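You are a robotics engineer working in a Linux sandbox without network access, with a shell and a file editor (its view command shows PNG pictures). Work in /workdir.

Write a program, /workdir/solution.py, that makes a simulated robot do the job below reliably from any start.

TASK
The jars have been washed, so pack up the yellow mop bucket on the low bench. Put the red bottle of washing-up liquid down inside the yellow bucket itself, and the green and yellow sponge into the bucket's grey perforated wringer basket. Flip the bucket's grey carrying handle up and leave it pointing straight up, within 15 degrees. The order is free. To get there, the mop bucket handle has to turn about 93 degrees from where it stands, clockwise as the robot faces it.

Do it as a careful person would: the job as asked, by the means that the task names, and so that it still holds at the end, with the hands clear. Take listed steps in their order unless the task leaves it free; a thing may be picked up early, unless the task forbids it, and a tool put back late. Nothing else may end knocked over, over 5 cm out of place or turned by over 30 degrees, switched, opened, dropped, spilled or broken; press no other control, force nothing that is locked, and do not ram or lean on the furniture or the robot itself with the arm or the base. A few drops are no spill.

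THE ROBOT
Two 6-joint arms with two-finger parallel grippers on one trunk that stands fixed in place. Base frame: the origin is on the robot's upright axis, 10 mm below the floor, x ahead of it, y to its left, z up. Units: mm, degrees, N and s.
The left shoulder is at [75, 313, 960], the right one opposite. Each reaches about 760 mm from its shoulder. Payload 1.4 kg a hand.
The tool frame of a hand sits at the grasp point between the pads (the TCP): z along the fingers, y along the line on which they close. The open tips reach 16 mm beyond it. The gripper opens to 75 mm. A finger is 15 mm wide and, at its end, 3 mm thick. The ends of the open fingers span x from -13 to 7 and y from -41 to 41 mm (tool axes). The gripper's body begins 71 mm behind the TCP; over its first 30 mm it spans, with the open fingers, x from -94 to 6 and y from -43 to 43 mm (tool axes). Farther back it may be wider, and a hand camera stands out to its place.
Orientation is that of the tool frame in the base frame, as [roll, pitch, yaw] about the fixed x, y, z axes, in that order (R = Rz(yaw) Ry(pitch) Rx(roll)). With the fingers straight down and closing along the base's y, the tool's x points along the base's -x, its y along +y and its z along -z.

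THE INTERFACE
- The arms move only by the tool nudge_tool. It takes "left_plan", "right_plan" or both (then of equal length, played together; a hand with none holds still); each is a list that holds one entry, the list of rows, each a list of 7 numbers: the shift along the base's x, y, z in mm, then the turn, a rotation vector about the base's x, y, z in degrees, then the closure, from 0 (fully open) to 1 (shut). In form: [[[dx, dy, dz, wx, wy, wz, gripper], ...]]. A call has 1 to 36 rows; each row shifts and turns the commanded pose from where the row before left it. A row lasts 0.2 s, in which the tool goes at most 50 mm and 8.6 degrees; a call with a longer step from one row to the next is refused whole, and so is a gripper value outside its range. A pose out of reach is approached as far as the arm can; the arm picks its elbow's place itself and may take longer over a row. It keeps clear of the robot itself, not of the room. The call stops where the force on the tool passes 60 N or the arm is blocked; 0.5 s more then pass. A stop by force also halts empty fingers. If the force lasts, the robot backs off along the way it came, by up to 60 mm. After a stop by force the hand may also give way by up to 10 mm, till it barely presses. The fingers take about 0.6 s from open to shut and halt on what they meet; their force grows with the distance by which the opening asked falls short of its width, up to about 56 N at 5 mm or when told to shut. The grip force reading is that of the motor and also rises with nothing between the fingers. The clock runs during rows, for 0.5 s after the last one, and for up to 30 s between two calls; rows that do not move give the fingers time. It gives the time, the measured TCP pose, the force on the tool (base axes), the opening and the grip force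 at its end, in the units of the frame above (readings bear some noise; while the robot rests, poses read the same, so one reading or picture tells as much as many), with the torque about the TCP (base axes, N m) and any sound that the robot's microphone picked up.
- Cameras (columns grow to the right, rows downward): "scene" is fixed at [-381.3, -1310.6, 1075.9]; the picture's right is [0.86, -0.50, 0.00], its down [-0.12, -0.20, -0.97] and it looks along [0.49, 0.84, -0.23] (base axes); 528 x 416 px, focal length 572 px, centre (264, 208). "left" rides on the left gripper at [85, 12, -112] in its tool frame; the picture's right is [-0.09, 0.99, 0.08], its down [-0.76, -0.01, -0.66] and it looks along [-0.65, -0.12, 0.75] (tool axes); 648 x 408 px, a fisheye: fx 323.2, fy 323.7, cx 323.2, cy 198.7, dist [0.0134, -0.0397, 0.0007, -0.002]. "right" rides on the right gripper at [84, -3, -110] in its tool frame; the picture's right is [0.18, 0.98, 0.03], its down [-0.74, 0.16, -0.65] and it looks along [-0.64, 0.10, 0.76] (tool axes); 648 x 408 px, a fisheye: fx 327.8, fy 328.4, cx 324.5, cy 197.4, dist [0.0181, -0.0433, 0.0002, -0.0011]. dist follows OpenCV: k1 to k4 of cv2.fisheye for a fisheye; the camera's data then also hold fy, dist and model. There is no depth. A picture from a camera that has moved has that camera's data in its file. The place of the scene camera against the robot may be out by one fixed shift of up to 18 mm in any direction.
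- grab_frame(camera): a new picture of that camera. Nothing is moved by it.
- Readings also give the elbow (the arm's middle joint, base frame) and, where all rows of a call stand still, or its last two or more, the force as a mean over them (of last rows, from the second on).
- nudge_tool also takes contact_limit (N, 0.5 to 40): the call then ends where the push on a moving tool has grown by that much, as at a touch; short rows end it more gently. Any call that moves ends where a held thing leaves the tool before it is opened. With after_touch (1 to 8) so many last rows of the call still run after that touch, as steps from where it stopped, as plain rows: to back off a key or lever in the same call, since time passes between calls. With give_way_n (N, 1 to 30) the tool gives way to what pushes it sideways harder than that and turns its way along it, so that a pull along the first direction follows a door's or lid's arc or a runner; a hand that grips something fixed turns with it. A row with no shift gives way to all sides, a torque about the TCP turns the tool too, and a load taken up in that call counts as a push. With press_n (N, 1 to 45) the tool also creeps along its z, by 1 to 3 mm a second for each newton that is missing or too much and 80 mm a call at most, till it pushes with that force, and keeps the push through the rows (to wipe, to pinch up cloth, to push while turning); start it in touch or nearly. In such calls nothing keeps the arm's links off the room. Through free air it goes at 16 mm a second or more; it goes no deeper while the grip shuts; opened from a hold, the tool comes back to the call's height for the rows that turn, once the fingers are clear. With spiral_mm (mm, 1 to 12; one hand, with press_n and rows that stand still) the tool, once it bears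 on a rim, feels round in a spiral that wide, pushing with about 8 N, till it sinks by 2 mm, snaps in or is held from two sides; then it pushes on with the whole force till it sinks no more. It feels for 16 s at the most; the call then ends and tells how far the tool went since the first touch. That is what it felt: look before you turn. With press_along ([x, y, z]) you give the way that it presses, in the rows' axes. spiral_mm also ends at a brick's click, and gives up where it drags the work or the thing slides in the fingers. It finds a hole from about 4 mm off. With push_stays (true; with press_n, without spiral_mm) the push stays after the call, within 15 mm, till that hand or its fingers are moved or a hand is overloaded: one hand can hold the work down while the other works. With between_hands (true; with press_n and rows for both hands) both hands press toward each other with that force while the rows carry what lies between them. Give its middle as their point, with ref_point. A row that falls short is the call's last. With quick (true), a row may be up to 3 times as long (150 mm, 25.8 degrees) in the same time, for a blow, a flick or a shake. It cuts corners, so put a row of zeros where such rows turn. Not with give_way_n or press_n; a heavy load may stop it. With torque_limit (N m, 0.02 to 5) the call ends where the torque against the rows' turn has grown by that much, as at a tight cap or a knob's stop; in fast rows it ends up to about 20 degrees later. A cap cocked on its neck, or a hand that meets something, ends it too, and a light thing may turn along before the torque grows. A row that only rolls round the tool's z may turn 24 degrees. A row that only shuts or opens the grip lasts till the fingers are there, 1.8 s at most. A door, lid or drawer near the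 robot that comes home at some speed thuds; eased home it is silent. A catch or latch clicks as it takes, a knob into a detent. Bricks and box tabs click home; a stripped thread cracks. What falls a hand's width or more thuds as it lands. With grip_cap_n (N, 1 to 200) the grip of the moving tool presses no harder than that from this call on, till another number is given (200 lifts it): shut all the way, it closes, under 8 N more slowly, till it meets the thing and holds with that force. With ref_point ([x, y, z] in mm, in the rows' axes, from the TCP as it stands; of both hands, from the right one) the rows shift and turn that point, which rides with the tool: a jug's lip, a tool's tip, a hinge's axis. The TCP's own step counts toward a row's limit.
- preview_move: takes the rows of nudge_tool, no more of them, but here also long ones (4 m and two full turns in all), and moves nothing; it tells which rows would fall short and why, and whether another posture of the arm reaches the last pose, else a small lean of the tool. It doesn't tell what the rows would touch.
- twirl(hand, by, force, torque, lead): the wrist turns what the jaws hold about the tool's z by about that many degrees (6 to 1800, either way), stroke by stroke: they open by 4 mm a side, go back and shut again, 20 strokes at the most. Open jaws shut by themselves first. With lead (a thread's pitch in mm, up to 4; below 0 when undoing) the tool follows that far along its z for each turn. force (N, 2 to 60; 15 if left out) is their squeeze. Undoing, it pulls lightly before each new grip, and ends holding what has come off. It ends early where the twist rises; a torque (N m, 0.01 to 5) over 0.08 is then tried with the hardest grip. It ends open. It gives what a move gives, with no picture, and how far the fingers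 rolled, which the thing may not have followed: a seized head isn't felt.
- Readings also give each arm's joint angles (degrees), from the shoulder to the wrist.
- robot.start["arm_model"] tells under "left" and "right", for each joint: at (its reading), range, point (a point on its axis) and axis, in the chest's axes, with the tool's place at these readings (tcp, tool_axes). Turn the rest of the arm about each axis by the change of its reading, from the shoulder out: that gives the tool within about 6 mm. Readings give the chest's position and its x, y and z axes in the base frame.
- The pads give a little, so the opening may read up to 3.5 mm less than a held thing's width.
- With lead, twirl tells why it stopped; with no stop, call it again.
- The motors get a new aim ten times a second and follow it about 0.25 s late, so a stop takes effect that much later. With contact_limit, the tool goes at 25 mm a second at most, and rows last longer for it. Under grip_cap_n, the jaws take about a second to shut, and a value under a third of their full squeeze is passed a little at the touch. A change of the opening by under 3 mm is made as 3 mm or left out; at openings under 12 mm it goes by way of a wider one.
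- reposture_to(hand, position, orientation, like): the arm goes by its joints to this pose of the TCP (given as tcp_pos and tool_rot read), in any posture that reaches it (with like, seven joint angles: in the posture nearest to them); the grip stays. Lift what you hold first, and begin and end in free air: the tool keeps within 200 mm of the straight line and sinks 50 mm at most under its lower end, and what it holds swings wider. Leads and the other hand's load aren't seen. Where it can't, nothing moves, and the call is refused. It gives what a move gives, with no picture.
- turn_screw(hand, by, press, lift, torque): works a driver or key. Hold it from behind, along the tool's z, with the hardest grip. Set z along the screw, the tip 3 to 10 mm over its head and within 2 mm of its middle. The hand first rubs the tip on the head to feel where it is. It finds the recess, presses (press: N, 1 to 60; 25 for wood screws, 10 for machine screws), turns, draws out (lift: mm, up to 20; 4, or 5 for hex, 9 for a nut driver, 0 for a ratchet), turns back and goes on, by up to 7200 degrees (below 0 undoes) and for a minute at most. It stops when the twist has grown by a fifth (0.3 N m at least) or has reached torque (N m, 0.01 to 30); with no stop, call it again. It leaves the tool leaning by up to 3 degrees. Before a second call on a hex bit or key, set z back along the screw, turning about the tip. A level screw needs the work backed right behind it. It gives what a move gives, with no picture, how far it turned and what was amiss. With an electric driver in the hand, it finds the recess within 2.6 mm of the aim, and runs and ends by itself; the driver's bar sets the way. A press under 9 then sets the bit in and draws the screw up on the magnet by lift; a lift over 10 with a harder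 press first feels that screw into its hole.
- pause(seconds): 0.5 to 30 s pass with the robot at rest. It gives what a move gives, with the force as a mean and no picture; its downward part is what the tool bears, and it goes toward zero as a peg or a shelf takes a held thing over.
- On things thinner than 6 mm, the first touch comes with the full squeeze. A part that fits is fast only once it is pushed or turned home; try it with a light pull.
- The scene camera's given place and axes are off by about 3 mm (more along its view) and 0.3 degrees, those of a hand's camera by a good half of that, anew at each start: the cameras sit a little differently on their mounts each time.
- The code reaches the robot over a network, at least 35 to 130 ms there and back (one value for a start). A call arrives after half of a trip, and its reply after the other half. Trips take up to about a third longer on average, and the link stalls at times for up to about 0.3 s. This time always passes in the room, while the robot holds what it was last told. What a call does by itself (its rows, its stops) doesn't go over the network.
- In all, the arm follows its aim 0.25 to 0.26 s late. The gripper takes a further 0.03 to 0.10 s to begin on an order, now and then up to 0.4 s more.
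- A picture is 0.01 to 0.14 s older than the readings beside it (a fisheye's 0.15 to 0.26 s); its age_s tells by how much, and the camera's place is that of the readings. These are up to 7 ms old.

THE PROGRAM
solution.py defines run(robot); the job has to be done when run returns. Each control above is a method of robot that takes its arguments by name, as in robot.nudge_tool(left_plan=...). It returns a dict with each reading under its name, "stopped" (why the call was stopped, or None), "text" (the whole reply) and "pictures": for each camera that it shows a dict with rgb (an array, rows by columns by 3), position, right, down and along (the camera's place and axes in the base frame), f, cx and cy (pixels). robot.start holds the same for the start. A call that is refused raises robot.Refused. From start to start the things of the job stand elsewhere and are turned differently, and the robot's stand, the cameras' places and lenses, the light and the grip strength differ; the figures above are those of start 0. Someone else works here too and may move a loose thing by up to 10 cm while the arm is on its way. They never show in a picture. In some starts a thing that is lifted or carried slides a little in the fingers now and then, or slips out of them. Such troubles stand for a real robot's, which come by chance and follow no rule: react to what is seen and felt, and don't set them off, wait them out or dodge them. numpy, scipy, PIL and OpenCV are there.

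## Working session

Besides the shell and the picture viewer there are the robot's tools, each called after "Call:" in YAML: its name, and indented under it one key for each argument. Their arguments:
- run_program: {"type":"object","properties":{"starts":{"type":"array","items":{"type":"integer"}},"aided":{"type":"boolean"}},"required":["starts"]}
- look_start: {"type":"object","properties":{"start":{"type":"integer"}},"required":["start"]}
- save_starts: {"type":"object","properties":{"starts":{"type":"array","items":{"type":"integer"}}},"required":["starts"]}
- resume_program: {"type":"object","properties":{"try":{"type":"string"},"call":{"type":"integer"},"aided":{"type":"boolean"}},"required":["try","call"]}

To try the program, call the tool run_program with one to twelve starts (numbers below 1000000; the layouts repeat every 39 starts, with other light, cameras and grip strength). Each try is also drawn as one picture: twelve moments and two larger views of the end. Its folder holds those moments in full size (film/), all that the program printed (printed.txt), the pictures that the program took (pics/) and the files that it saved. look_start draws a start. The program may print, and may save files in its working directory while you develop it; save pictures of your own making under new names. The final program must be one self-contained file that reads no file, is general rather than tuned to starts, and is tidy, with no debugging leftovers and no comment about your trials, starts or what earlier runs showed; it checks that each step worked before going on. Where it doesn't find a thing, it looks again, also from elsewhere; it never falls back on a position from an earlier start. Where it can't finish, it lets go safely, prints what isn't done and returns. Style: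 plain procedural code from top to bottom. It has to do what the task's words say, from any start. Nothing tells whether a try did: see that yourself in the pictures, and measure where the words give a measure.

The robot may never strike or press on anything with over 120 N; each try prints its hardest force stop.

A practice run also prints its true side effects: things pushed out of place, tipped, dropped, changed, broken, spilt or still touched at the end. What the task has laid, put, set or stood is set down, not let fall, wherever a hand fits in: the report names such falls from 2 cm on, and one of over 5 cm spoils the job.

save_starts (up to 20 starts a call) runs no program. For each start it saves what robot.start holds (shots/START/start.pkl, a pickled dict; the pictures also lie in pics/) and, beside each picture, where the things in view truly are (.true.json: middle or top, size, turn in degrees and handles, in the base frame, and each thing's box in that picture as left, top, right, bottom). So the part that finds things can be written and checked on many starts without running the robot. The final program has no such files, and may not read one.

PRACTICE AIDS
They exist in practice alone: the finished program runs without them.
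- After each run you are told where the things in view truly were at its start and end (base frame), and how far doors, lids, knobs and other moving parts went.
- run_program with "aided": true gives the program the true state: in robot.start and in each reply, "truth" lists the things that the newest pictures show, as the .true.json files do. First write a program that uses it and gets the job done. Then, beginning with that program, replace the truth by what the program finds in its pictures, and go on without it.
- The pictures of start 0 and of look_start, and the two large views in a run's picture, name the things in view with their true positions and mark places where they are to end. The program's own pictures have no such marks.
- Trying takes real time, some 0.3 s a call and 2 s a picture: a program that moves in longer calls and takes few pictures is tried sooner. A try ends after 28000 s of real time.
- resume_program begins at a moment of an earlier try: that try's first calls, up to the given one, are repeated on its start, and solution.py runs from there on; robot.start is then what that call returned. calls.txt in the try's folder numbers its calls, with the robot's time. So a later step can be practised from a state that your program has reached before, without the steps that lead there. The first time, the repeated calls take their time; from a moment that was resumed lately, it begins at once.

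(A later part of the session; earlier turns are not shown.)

View /workdir/v/a.png

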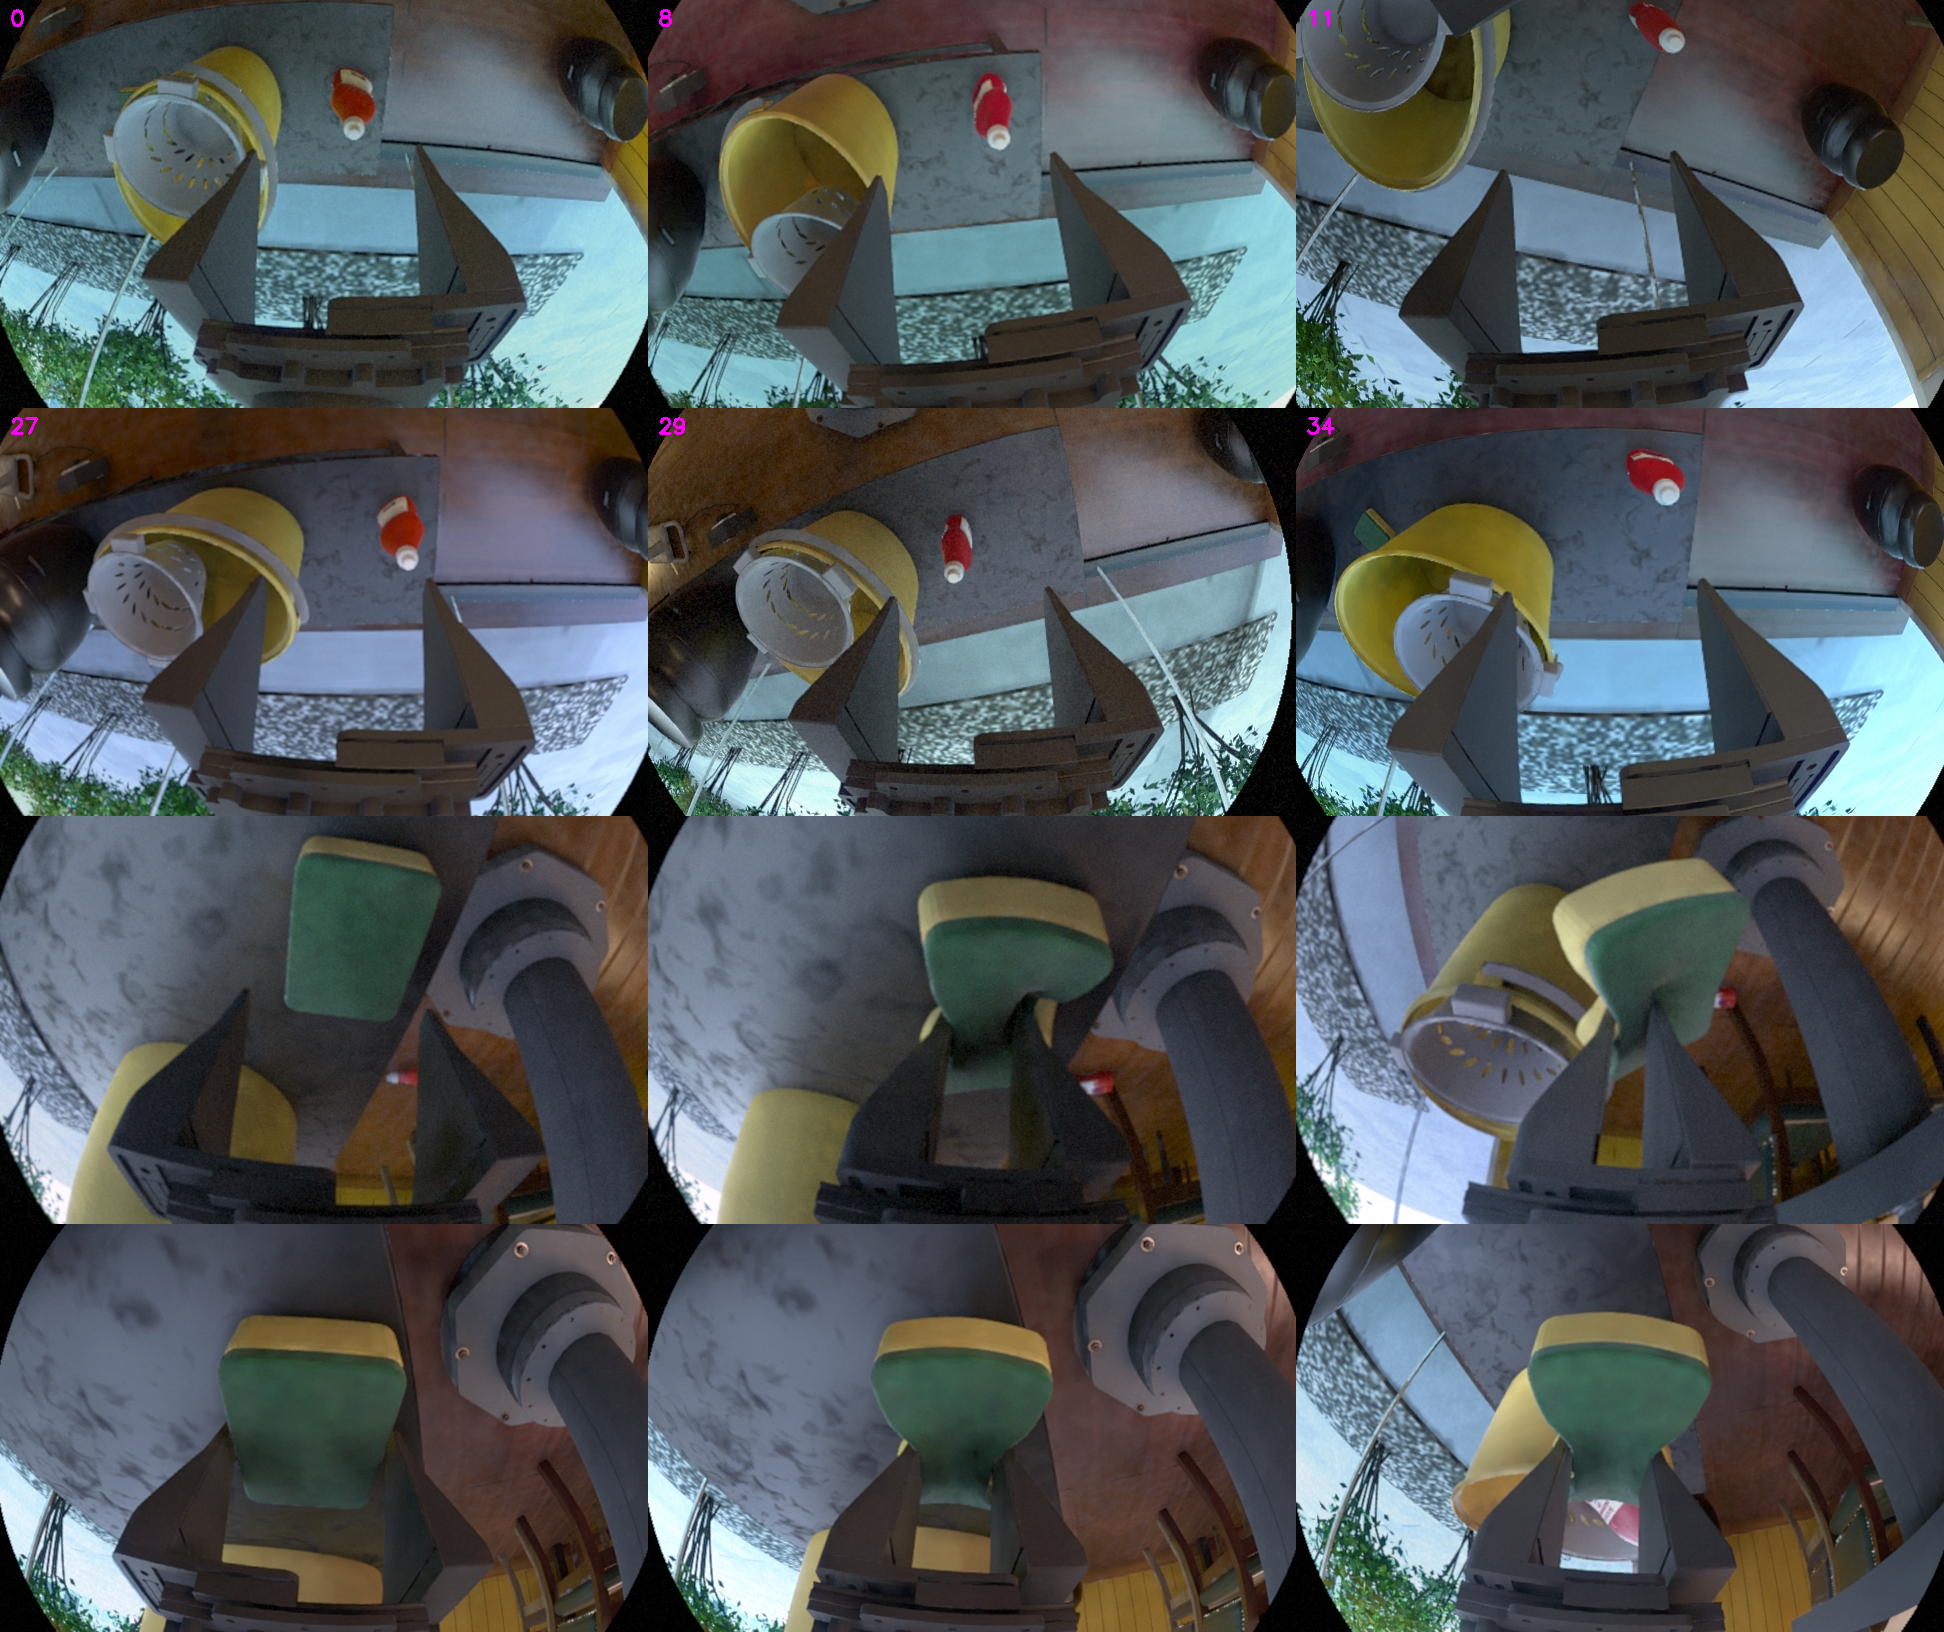

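```bash
cd /workdir && ls && ls src runs && cat src/a_head.py src/b_cam.py
```

```text
D.pkl
D2.pkl
D3.pkl
common.py
dev.py
devlib.py
e1.py
e2.py
e3.py
e4.py
e5.py
e6.py
f1.py
f2.py
f3.py
f4.py
f5.py
f6.py
f7.py
kin.py
lib.py
mk.sh
mont.py
pics
runs
shots
show.py
solution.py
src
start0
summ.py
t1.py
t2.py
t3.py
t4.py
t5.py
v
vis0.py
x_move.py
x_plan.py
runs:
003_start23
004_start18
004_start21
005_start33
006_start18
006_start24
006_start4
007_start18
008_start18
009_start2
009_start28
009_start35
010_start0
010_start10
010_start11
010_start15
010_start20
010_start24
010_start27
010_start29
010_start30
010_start34
010_start8
010_start9

src:
a_head.py
b_cam.py
c_bucket.py
e_room.py
"""Packs the mop bucket: bottle into the bucket, sponge into the wringer basket, handle upright.

Lengths are in mm and angles in degrees; a pose is a 4 x 4 matrix. The dict `w` holds all that is known about
the robot and the room. The bucket's frame lies on the bench under its middle, with x toward the basket.
"""
import cv2
import numpy as np
from scipy.ndimage import map_coordinates
from scipy.spatial.transform import Rotation

UP = np.array([0.0, 0.0, 1.0])

# The arms. Joints: azimuth, shoulder, elbow, wrist pitch, wrist yaw, roll.
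SIDE = {'left': 1.0, 'right': -1.0}
ARM_BASE = {hand: np.array([60.0, 300.0 * side, 960.0]) for hand, side in SIDE.items()}
SHOULDER, UPPER_ARM, FOREARM, WRIST, TOOL_Z, TOOL_X, ELBOW_BEND = 20.0, 264.0, 252.2, 74.0, 166.5, 44.0, 13.76
JOINT_MIN = np.array([-140.0, -80.0, 20.0, -88.0, 10.0, -118.0])
JOINT_MAX = np.array([140.0, 118.0, 170.0, 88.0, 170.0, 118.0])
OPEN = 75.0

# The bucket: half-axes and heights of its rings.
RIM, FOOT, WALL_TOP = (184.5, 135.8, 261.5), (153.7, 112.7, 4.0), (178.0, 131.4, 258.0)
BASKET_X, BASKET_RIM, BASKET_FLOOR = 64.5, (107.5, 107.5, 290.5), (64.0, 64.0, 157.0)
HANDLE, HANDLE_BAR, HINGE_Z, HANDLE_DOWN = (194.5, 143.0, 0.0), (8.7, 4.3), 246.0, 93.0


# ---------------------------------------------------------------- poses and kinematics

def unit(v):
    v = np.asarray(v, float)
    return v / (np.linalg.norm(v, axis=-1, keepdims=True) + 1e-12)


def sin(a):
    return np.sin(np.radians(a))


def cos(a):
    return np.cos(np.radians(a))


def atan2(y, x):
    return np.degrees(np.arctan2(y, x))


def vec(x, y, z):
    return np.stack(np.broadcast_arrays(x, y, z), -1).astype(float)


def pose(axes=np.eye(3), place=(0, 0, 0)):
    place = np.asarray(place, float)
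    T = np.zeros(np.broadcast_shapes(axes.shape[:-2], place.shape[:-1]) + (4, 4))
    T[..., :3, :3], T[..., :3, 3], T[..., 3, 3] = axes, place, 1
    return T


def shift(place):
    return pose(place=place)


def turn(rotvec):
    rotvec = np.array(rotvec, float)
    axes = Rotation.from_rotvec(rotvec.reshape(-1, 3), degrees=True).as_matrix()
    return pose(axes.reshape(rotvec.shape + (3,)))


def turn_between(A, B):
    return Rotation.from_matrix(B[..., :3, :3] @ np.swapaxes(A[..., :3, :3], -1, -2)).as_rotvec(degrees=True)


def inv(T):
    axes = np.swapaxes(T[..., :3, :3], -1, -2)
    return pose(axes, -(axes @ T[..., :3, 3:])[..., 0])


def carry(T, points):
    """Points (n x 3) given in the frame T, in the frame that T is given in."""
    return points @ np.swapaxes(T[..., :3, :3], -1, -2) + T[..., None, :3, 3]


def arm_shape(hand, q):
    """The tool's pose, and the elbow, the wrist's two joints and its motor."""
    out, across = vec(cos(q[..., 0]), sin(q[..., 0]), 0), vec(-sin(q[..., 0]), cos(q[..., 0]), 0)
    shoulder, elbow, pitch, yaw, roll = (q[..., i:i + 1] for i in range(1, 6))
    upper, fore, link, x0 = (sin(a) * out + cos(a) * UP for a in (
        shoulder, shoulder + elbow - ELBOW_BEND, shoulder + elbow + pitch, shoulder + elbow + pitch + 90))
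    at_elbow = ARM_BASE[hand] + SHOULDER * out + UPPER_ARM * upper
    at_pitch = at_elbow + FOREARM * fore
    at_yaw = at_pitch + WRIST * link
    z = sin(yaw) * link + cos(yaw) * across
    x = cos(roll) * x0 + sin(roll) * np.cross(z, x0)
    tool = pose(np.stack([x, np.cross(z, x), z], -1), at_yaw + TOOL_Z * z + TOOL_X * x)
    return tool, (at_elbow, at_pitch, at_yaw, at_yaw - 58 * x0)


def arm_joints(hand, T):
    """Joint angles for a tool pose. Beyond reach the elbow's angle goes on falling, below its range."""
    x, z = T[..., :3, 0], T[..., :3, 2]
    wrist = T[..., :3, 3] - TOOL_Z * z - TOOL_X * x - ARM_BASE[hand]
    azimuth = atan2(wrist[..., 1], wrist[..., 0])
    out, across = vec(cos(azimuth), sin(azimuth), 0), vec(-sin(azimuth), cos(azimuth), 0)
    yaw = np.degrees(np.arccos(np.clip((z * across).sum(-1), -1, 1)))
    link = atan2((z * out).sum(-1), z[..., 2]) % 360
    r, h = (wrist * out).sum(-1) - SHOULDER - WRIST * sin(link), wrist[..., 2] - WRIST * cos(link)
    c = (r * r + h * h - UPPER_ARM ** 2 - FOREARM ** 2) / (2 * UPPER_ARM * FOREARM)
    bend = np.degrees(np.arccos(np.clip(c, -1, 1)))
    shoulder = atan2(r, h) - atan2(FOREARM * sin(bend), UPPER_ARM + FOREARM * cos(bend))
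    x0 = vec(cos(link) * cos(azimuth), cos(link) * sin(azimuth), -sin(link))
    roll = atan2((x * np.cross(z, x0)).sum(-1), (x * x0).sum(-1))
    elbow = bend + ELBOW_BEND
    return np.stack([azimuth, shoulder, elbow - 100 * np.maximum(c - 1, 0), link - shoulder - elbow, yaw, roll], -1)


# ---------------------------------------------------------------- what is truly where
# One Kalman filter holds the bucket's place and turn, the scene camera's error, and for each arm the errors of
# its six joint readings and a shift. Every picture of the bucket improves all of them.

SLOT = {'bucket': np.arange(0, 4), 'scene': np.arange(4, 10), 'left': np.arange(10, 19), 'right': np.arange(19, 28)}
DRIFT = {'scene': np.zeros(6), 'left': np.r_[[0.12] * 3, [0.3] * 3, [0.7] * 3]}
DRIFT['right'] = DRIFT['left']


def first_covariance():
    """Joint errors turn a hand by degrees, yet they largely cancel in the place of its fingertips."""
    cov = np.diag(np.r_[100, 100, 30, 30, [0.3] * 3, [8] * 3, ([2.5] * 6 + [3] * 3) * 2] ** 2.0)
    q = np.array([0.0, 45, 90, 35, 90, 0])
    lever = (arm_shape('left', q + np.eye(6))[0] - arm_shape('left', q)[0])[:, :3, 3] / [4, 7, 4]
    for hand in SIDE:
        joints = np.ix_(SLOT[hand][:6], SLOT[hand][:6])
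        cov[joints] = np.linalg.inv(np.linalg.inv(cov[joints]) + lever @ lever.T)
    return cov


def bucket_pose(state):
    return shift(state[..., :3]) @ turn(vec(0, 0, state[..., 3]))


def read_pose(w, hand):
    axes = Rotation.from_euler('xyz', w['read'][hand + '_tool_rot'], degrees=True).as_matrix()
    return pose(axes, w['read'][hand + '_tcp_pos'])


def true_pose(state, hand, q):
    """Where the tool truly is when its joints read q."""
    error = state[..., SLOT[hand]]
    return shift(error[..., 6:]) @ arm_shape(hand, q + error[..., :6])[0]


def joints_for(w, hand, T):
    """What the joints have to read for the tool to be truly at T, and the degrees they then have to spare."""
    error = w['state'][SLOT[hand]]
    true = arm_joints(hand, shift(-error[6:]) @ T)
    q = true - error[:6]
    return q, np.minimum(np.minimum(q - JOINT_MIN, JOINT_MAX - q).min(-1), true[..., 2] - JOINT_MIN[2])


def joints_now(w, hand):
    return arm_joints(hand, read_pose(w, hand))


def tool_pose(w, hand):
    return true_pose(w['state'], hand, joints_now(w, hand))


# ---------------------------------------------------------------- pictures

def project(view, points):
    """Pixels of points given in the camera's frame."""
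    r = np.hypot(points[..., 0], points[..., 1]) + 1e-9
    if view.get('model') == 'fisheye':
        t = np.minimum(np.arctan2(r, points[..., 2]), 1.45)
        scale = t * np.polyval([*view['dist'][::-1], 1], t * t) / r
    else:
        scale = 1 / np.maximum(points[..., 2], 1)
    return points[..., :2] * scale[..., None] * [view['f'], view.get('fy', view['f'])] + [view['cx'], view['cy']]


def sight(view, pixels):
    """Directions, in the camera's frame, in which pixels look."""
    xy = (np.asarray(pixels, float) - [view['cx'], view['cy']]) / [view['f'], view.get('fy', view['f'])]
    d = np.linalg.norm(xy, axis=-1) + 1e-9
    if view.get('model') == 'fisheye':
        t = np.linspace(0, 1.45, 400)
        return unit(vec(xy[..., 0], xy[..., 1], d / np.tan(np.interp(d, t * np.polyval([*view['dist'][::-1], 1], t * t), t))))
    return unit(vec(xy[..., 0], xy[..., 1], 1))


def sample(image, pixels, order=1):
    return map_coordinates(image, [pixels[..., 1], pixels[..., 0]], order=order)


def outline(view, solids):
    """The pixels covered by convex solids, each given by points in the camera's frame."""
    mask = np.zeros(view['rgb'].shape[:2], np.uint8)
    for points in solids:
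        cv2.fillConvexPoly(mask, cv2.convexHull(np.round(project(view, points) * 16).astype(np.int32)), 1, 8, 4)
    return mask


def make_view(w, camera, picture):
    """A picture with its camera's data, its colour maps and the part of it that the gripper leaves free."""
    view = dict(picture, camera=camera)
    u, _, v = np.linalg.svd(np.column_stack([picture['right'], picture['down'], picture['along']]))
    view['given'] = pose(u @ v, picture['position'])
    free = np.ones(view['rgb'].shape[:2], np.uint8)
    if camera in SIDE:
        view['joints'] = joints_now(w, camera)
        view['mount'] = w['mount'][camera] = inv(read_pose(w, camera)) @ view['given']
        finger = np.array([[-9, -1, 17], [8, -1, 15], [8, 3, 15], [9, -1, -68], [9, 25, -68], [9, 24, -52],
                           [-96, -1, -68], [-96, -1, -55]]) + [0, w['read'][camera + '_width'] / 2, 0]
        body = vec(*np.meshgrid([-60, 9], np.linspace(-62, 62, 7), [-63, -120])).reshape(-1, 3)
        free -= outline(view, [carry(inv(view['mount']), part) for part in (finger, finger * [1, -1, 1], body)])
        rows, columns = np.indices(free.shape)
        free[np.hypot(columns - view['cx'], rows - view['cy']) > 1.02 * view['f']] = 0
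    view['free'] = cv2.erode(free, np.ones((7, 7), np.uint8), borderValue=0).astype(np.float32)
    r, g, b = cv2.split(cv2.GaussianBlur(view['rgb'].astype(np.float32), (0, 0), 0.6))
    yellow = np.minimum(r, 1.3 * g) - b - 2 * np.maximum(0, g - 1.15 * r) - np.maximum(0, r - 1.5 * g)
    view['yellow'] = np.clip(yellow / (np.maximum(r, g) + 12) / 0.6, 0, 1)
    view['chroma'] = (r ** 1.5 + g ** 1.5) / 2 - b ** 1.5
    return view


def camera_pose(state, view):
    if view['camera'] in SIDE:
        return true_pose(state, view['camera'], view['joints']) @ view['mount']
    error = state[..., SLOT['scene']]
    return shift(error[..., 3:]) @ view['given'] @ turn(error[..., :3])
```

```bash
cd /workdir && cat src/c_bucket.py src/e_room.py
```

```text
# ---------------------------------------------------------------- seeing the bucket

def ring(size, angles, x=0.0):
    return vec(x + size[0] * cos(angles), size[1] * sin(angles), size[2])


def handle_frame(angle):
    """The handle's frame in the bucket's, at an angle from upright. The bow lies toward its -y."""
    return shift(HINGE_Z * UP) @ turn(vec(np.asarray(angle) - 90, 0, 0))


def bucket_tubes(angle):
    """Rim, foot, basket rim and handle, as (frame, centre line, half-width, half-height)."""
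    return [(pose(), ring(RIM, np.linspace(0, 360, 121)), 3.6, 7.9),
            (pose(), ring(FOOT, np.linspace(0, 360, 61)), 4.0, 4.0),
            (pose(), ring(BASKET_RIM, np.linspace(0, 360, 73), BASKET_X), 4.0, 1.0),
            (handle_frame(angle), ring(HANDLE, np.linspace(180, 360, 61)), *HANDLE_BAR)]


def draw_bucket(view, in_camera, angle):
    """Which part shows in each pixel: 1 rim, 2 wall, 3 basket rim, 4 handle, 5 the rest of the basket."""
    around = np.linspace(0, 360, 49)
    wall = np.linspace(np.add(FOOT, [4, 4, -2]), WALL_TOP, 7)
    basket = np.linspace(BASKET_FLOOR, np.add(BASKET_RIM, -3), 4)
    parts = [(2, [ring(size, around) for size in [(0, 0, 0), *wall]]),
             (5, [ring(size, around, BASKET_X) for size in [(0, 0, BASKET_FLOOR[2]), *basket]])]
    for direction in (-90, 0, 90):
        clip = vec([[108], [130], [130], [108]], [-25, 25], [[290], [290], [262], [262]])
        parts.append((5, carry(shift([BASKET_X, 0, 0]) @ turn(direction * UP), clip)))
    for label, (frame, line, width, height) in enumerate(bucket_tubes(angle), 1):
        side = np.cross(unit(np.gradient(line, axis=0)), UP)
        parts.append((label, [carry(frame, line + width * cos(a) * side + 1.1 * height * sin(a) * UP)[::2]
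                              for a in range(0, 361, 60)]))
    quads, labels = [], []
    for label, grid in parts:
        grid = np.array(grid)
        quads.extend(np.stack([grid[:-1, :-1], grid[:-1, 1:], grid[1:, 1:], grid[1:, :-1]], 2).reshape(-1, 4, 3))
        labels.extend([label] * (len(quads) - len(labels)))
    quads = carry(in_camera, np.array(quads))
    corners = np.round(project(view, quads) * 16).astype(np.int32)
    image = np.zeros(view['free'].shape, np.uint8)
    for i in np.argsort(-np.linalg.norm(quads.mean(1), axis=1)):
        cv2.fillConvexPoly(image, corners[i], labels[i], 8, 4)
    return image


def bucket_contours(eye, angle):
    """Points on the contours seen from `eye`, their outward normals and their parts' labels."""
    found = []
    for label, (frame, line, width, height) in enumerate(bucket_tubes(angle), 1):
        line, up = carry(frame, line), frame[:3, 2]
        along = unit(np.gradient(line, axis=0))
        side, normal = np.cross(along, up), unit(np.cross(along, line - eye))
        a, b = width * (normal * side).sum(1, keepdims=True), height * (normal * up).sum(1, keepdims=True)
        offset = (width * a * side + height * b * up) / np.hypot(a, b)
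        found += [(line + s * offset, s * normal, np.full(len(line), label)) for s in (1, -1)]
    low, high = ring(np.add(FOOT, [4, 4, 0]), np.arange(361)), ring(WALL_TOP, np.arange(361))
    normal = unit(np.cross(np.gradient(low + high, axis=0), high - low))
    for i in np.nonzero(np.diff((normal * ((low + high) / 2 - eye)).sum(1) > 0))[0]:
        found.append((np.linspace(low[i], high[i], 18)[1:15], np.tile(normal[i], (14, 1)), np.full(14, 2)))
    return [np.concatenate(column) for column in zip(*found)]


def match_edges(view, in_camera, angle, reach):
    """For the contour points with yellow on just one side: the nearest such edge within `reach` pixels."""
    points, normals, labels = bucket_contours(inv(in_camera)[:3, 3], angle)
    drawn = draw_bucket(view, in_camera, angle)
    pixels = project(view, carry(in_camera, points))
    across = unit(project(view, carry(in_camera, points + normals)) - pixels)
    inner, outer, beyond = (sample(drawn, pixels + d * across, 0) for d in (-1.2, 2.2, 4))
    is_yellow = np.array([False, True, True, False, False, False])
    keep = (inner == labels) & (is_yellow[outer] != is_yellow[labels]) & (is_yellow[beyond] == is_yellow[outer])
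    keep &= sample(view['free'], pixels, 0) > 0
    points, pixels, across = points[keep], pixels[keep], across[keep] * np.where(is_yellow[labels[keep]], -1, 1)[:, None]
    steps, taps = np.arange(-reach - 1.5, reach + 1.6, 0.25), np.arange(-6, 7)
    kernel = taps * np.exp(-taps ** 2 / 18) / 8.1
    scan = pixels[:, None] + steps[:, None] * across[:, None]
    coarse, fine = (np.lib.stride_tricks.sliding_window_view(sample(view[key], scan), 13, axis=1) @ kernel
                    for key in ('yellow', 'chroma'))
    steps = steps[6:-6]
    best = (coarse * np.exp(-0.5 * (steps / reach) ** 2)).argmax(1)
    strong = coarse[np.arange(len(best)), best] > 0.1
    best = np.where(abs(steps - steps[best, None]) <= 2.5, fine, -np.inf).argmax(1)
    return points[strong], (pixels + steps[best, None] * across)[strong], across[strong], len(points)


def fit_bucket(view, state, cov, angle, reaches):
    """One update of the filter. Gives the new state and covariance, and how well the picture bears them out."""
    used = np.r_[SLOT['bucket'], SLOT[view['camera']]]
    nudges = np.vstack([np.zeros(len(state)), 1e-3 * np.eye(len(state))[used]])
    prior, new = np.linalg.inv(cov), state.copy()
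    for reach in reaches:
        points, edges, across, expected = match_edges(view, inv(camera_pose(new, view)) @ bucket_pose(new), angle, reach)
        scale = max(reach / 4, 0.7)
        for _ in range(4):
            in_camera = inv(camera_pose(new + nudges, view)) @ bucket_pose(new + nudges)
            miss = ((project(view, carry(in_camera, points)) - edges) * across).sum(-1)
            slope = np.zeros((len(state), len(points)))
            slope[used] = (miss[1:] - miss[0]) / 1e-3
            weight = 0.25 / (scale ** 2 + miss[0] ** 2)
            information = prior + (slope * weight) @ slope.T
            new -= np.linalg.solve(information, slope @ (weight * miss[0]) + prior @ (new - state))
    hits = int((abs(miss[0]) < 1.2).sum())
    return {'state': new, 'cov': np.linalg.inv(information), 'hits': hits, 'share': hits / max(expected, 1),
            'expected': expected, 'surprise': (new - state) @ prior @ (new - state)}


def guess_buckets(view, state):
    """The few places and turns of the bucket that best explain the yellow in a picture."""
    grid = np.stack(np.meshgrid(np.arange(200, 800, 18), np.arange(-400, 620, 18), [state[2]],
                                np.arange(0, 360, 20)), -1).reshape(-1, 4).astype(float)
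    inside = np.vstack([ring((170, 122, 262), np.linspace(95, 265, 9)), ring((125, 95, 262), [135, 180, 225]),
                        ring((135, 95, 30), np.arange(0, 360, 72))])
    basket = ring((75, 75, 290), np.arange(0, 360, 60), BASKET_X)
    around = ring((210, 160, 285), np.arange(0, 360, 30))
    in_camera, score = inv(camera_pose(state, view)) @ bucket_pose(grid), 0
    evidence = cv2.GaussianBlur((np.clip(3 * view['yellow'] - 1, 0, 1) - 0.4) * view['free'], (0, 0), 2)
    for points, weight in ((inside, 1.3), (basket, -0.6), (around, -0.7)):
        score = score + weight * sample(evidence, project(view, carry(in_camera, points)), 0).mean(1)
    guesses = []
    for _ in range(3):
        guesses.append(grid[score.argmax()])
        apart = grid - guesses[-1]
        score[(np.hypot(apart[:, 0], apart[:, 1]) < 80) & (cos(apart[:, 3]) > 0.7)] = -np.inf
    return guesses


def search_bucket(w, views):
    """Finds the bucket anew, wherever it stands, as the guess that all the views bear out best."""
    best = (0, None)
    for first in views:
        for guess in guess_buckets(first, w['state']):
            fit = {'state': np.r_[guess, w['state'][4:]], 'cov': w['cov'].copy()}
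            fit['cov'][:4, :4] += np.diag([60.0, 60, 0, 25]) ** 2
            merit = 0
            for view in sorted(views, key=lambda v: v is not first):
                better = fit_bucket(view, fit['state'], fit['cov'], w['handle'], (36, 26, 18, 12, 8, 5, 3))
                if better['hits'] >= 30 and better['share'] > 0.5:
                    fit, merit = better, merit + better['hits'] * better['share'] - better['surprise']
                elif view is first:
                    break
            best = max(best, (merit, fit), key=lambda entry: entry[0])
    if best[0] < 50:
        return False
    w['state'], w['cov'] = best[1]['state'], best[1]['cov']
    return True


def track_bucket(w, view):
    """Updates the filter from a view. Gives True, False if the view contradicts it, None if it shows too little."""
    for doubt, reaches in (((0.7, 0.7, 0, 0.15), (14, 9, 5, 3, 3)), ((25, 25, 0, 8), (36, 26, 18, 12, 8, 5, 3))):
        drift = np.zeros(len(w['state']))
        drift[SLOT['bucket']], drift[SLOT[view['camera']]] = doubt, DRIFT[view['camera']]
        fit = fit_bucket(view, w['state'], w['cov'] + np.diag(drift ** 2), w['handle'], reaches)
        if fit['hits'] >= 25 and fit['share'] > 0.5 and fit['surprise'] < 30:
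            w['state'], w['cov'] = fit['state'], fit['cov']
            return True
        if fit['expected'] < 45:
            return None
    return False


# ---------------------------------------------------------------- room to move

def box_gap(*beyond):
    """The signed distance to a box, from how far a point lies beyond it along each axis."""
    beyond = np.array(np.broadcast_arrays(*beyond))
    return np.sqrt((np.maximum(beyond, 0) ** 2).sum(0)) + np.minimum(beyond.max(0), 0)


def ellipse_gap(x, y, a, b):
    k = np.hypot(x / a, y / b) + 1e-9
    return k * (k - 1) / (np.hypot(x / a ** 2, y / b ** 2) + 1e-11)


def bucket_gap(points):
    """The distance from points in the bucket's frame to the bucket with its basket."""
    x, y, z = np.moveaxis(points, -1, 0)
    wall = ellipse_gap(x, y, *WALL_TOP[:2]) + 0.075 * np.maximum(WALL_TOP[2] - z, 0)
    r = np.hypot(x - BASKET_X, y)
    up_basket = np.clip(0.31 * (r - 63) + 0.95 * (z - 156), 0, 139)
    return np.min([box_gap(abs(wall) - 2, z - 270), box_gap(abs(wall - 4) - 6, abs(z - 262) - 8), box_gap(wall, z - 4),
                   np.hypot(r - 63 - 0.31 * up_basket, z - 156 - 0.95 * up_basket) - 2,
                   box_gap(r - 63, abs(z - 155) - 2), box_gap(abs(r - 108) - 4, abs(z - 287) - 4),
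                   box_gap(abs(r - 118) - 13, np.minimum(abs(x - BASKET_X), abs(y) + 99 * (x < 0)) - 25, abs(z - 276) - 14),
                   box_gap(abs(abs(x) - 190) - 12, abs(y) - 16, abs(z - 250) - 20)], axis=0)


def handle_gap(points):
    """The distance from points in the handle's frame to the handle."""
    x, y, z = np.moveaxis(points, -1, 0)
    return box_gap(abs(ellipse_gap(x, y, *HANDLE[:2])) - HANDLE_BAR[0], y - 8, abs(z) - HANDLE_BAR[1])


def hand_balls(width):
    """The gripper as balls (x, y, z, radius) in the tool's frame. The first 12 are its fingertips."""
    tip = [(4, 2, 13, 2), (-6, 2, 14, 2), (4, 3, 2, 3), (-13, 3, 1, 3), (3, 5, -10, 4), (-19, 4, -11, 4)]
    finger = [(1, 7, -24, 6), (-28, 5, -26, 5), (0, 10, -39, 8), (-42, 6, -42, 6), (-2, 12, -57, 10), (-25, 12, -58, 10),
              (-48, 11, -58, 10), (-68, 9, -58, 8), (-88, 6, -62, 6)]
    fingers = (np.array(tip + finger)[:, None] + [0, width / 2, 0, 0]) * [[1, 1, 1, 1], [1, -1, 1, 1]]
    body = [(x, y, -81, 12) for x in (-6, -27, -48, -69) for y in (-36, -12, 12, 36) if abs(y) > 12 or x in (-6, -69)]
    motor = [(-44, 0, z, 32) for z in (-112, -142, -172)]
    camera = [(x, 0, -128 + x / 12, 7) for x in (0, 20, 40, 60)] + [(88, 0, -118, 22)]
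    return np.vstack([fingers.reshape(-1, 4), body, motor, camera])


def arm_balls(hand, q, width):
    """Centres and radii of balls that fill the gripper, the wrist and the forearm."""
    tool, (elbow, pitch, yaw, motor) = arm_shape(hand, q)
    balls = hand_balls(width)
    links = [motor, (yaw + pitch) / 2] + [pitch + s * (elbow - pitch) for s in (0, 0.15, 0.3, 0.5, 0.7)]
    return np.concatenate([carry(tool, balls[:, :3]), np.stack(links, -2)], -2), np.r_[balls[:, 3], [38] * len(links)]


def optimise(cost, low, high, rounds=60, size=120):
    """Differential evolution within bounds. `cost` takes all candidates at once."""
    random = np.random.default_rng(0)
    crowd = random.uniform(low, high, (8 * size, len(low)))
    costs = cost(crowd)
    crowd, costs = crowd[np.argsort(costs)[:size]], np.sort(costs)[:size]
    for _ in range(rounds):
        leaders = crowd[random.choice(np.argsort(costs)[:size // 6], size)]
        step = leaders - crowd + random.permutation(crowd) - random.permutation(crowd)
        trial = np.clip(crowd + random.uniform(0.3, 0.9, (size, 1)) * step * (random.random(crowd.shape) < 0.9), low, high)
        trial_costs = cost(trial)
        better = trial_costs < costs
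        crowd[better], costs[better] = trial[better], trial_costs[better]
    return crowd[costs.argmin()], costs.min()
```

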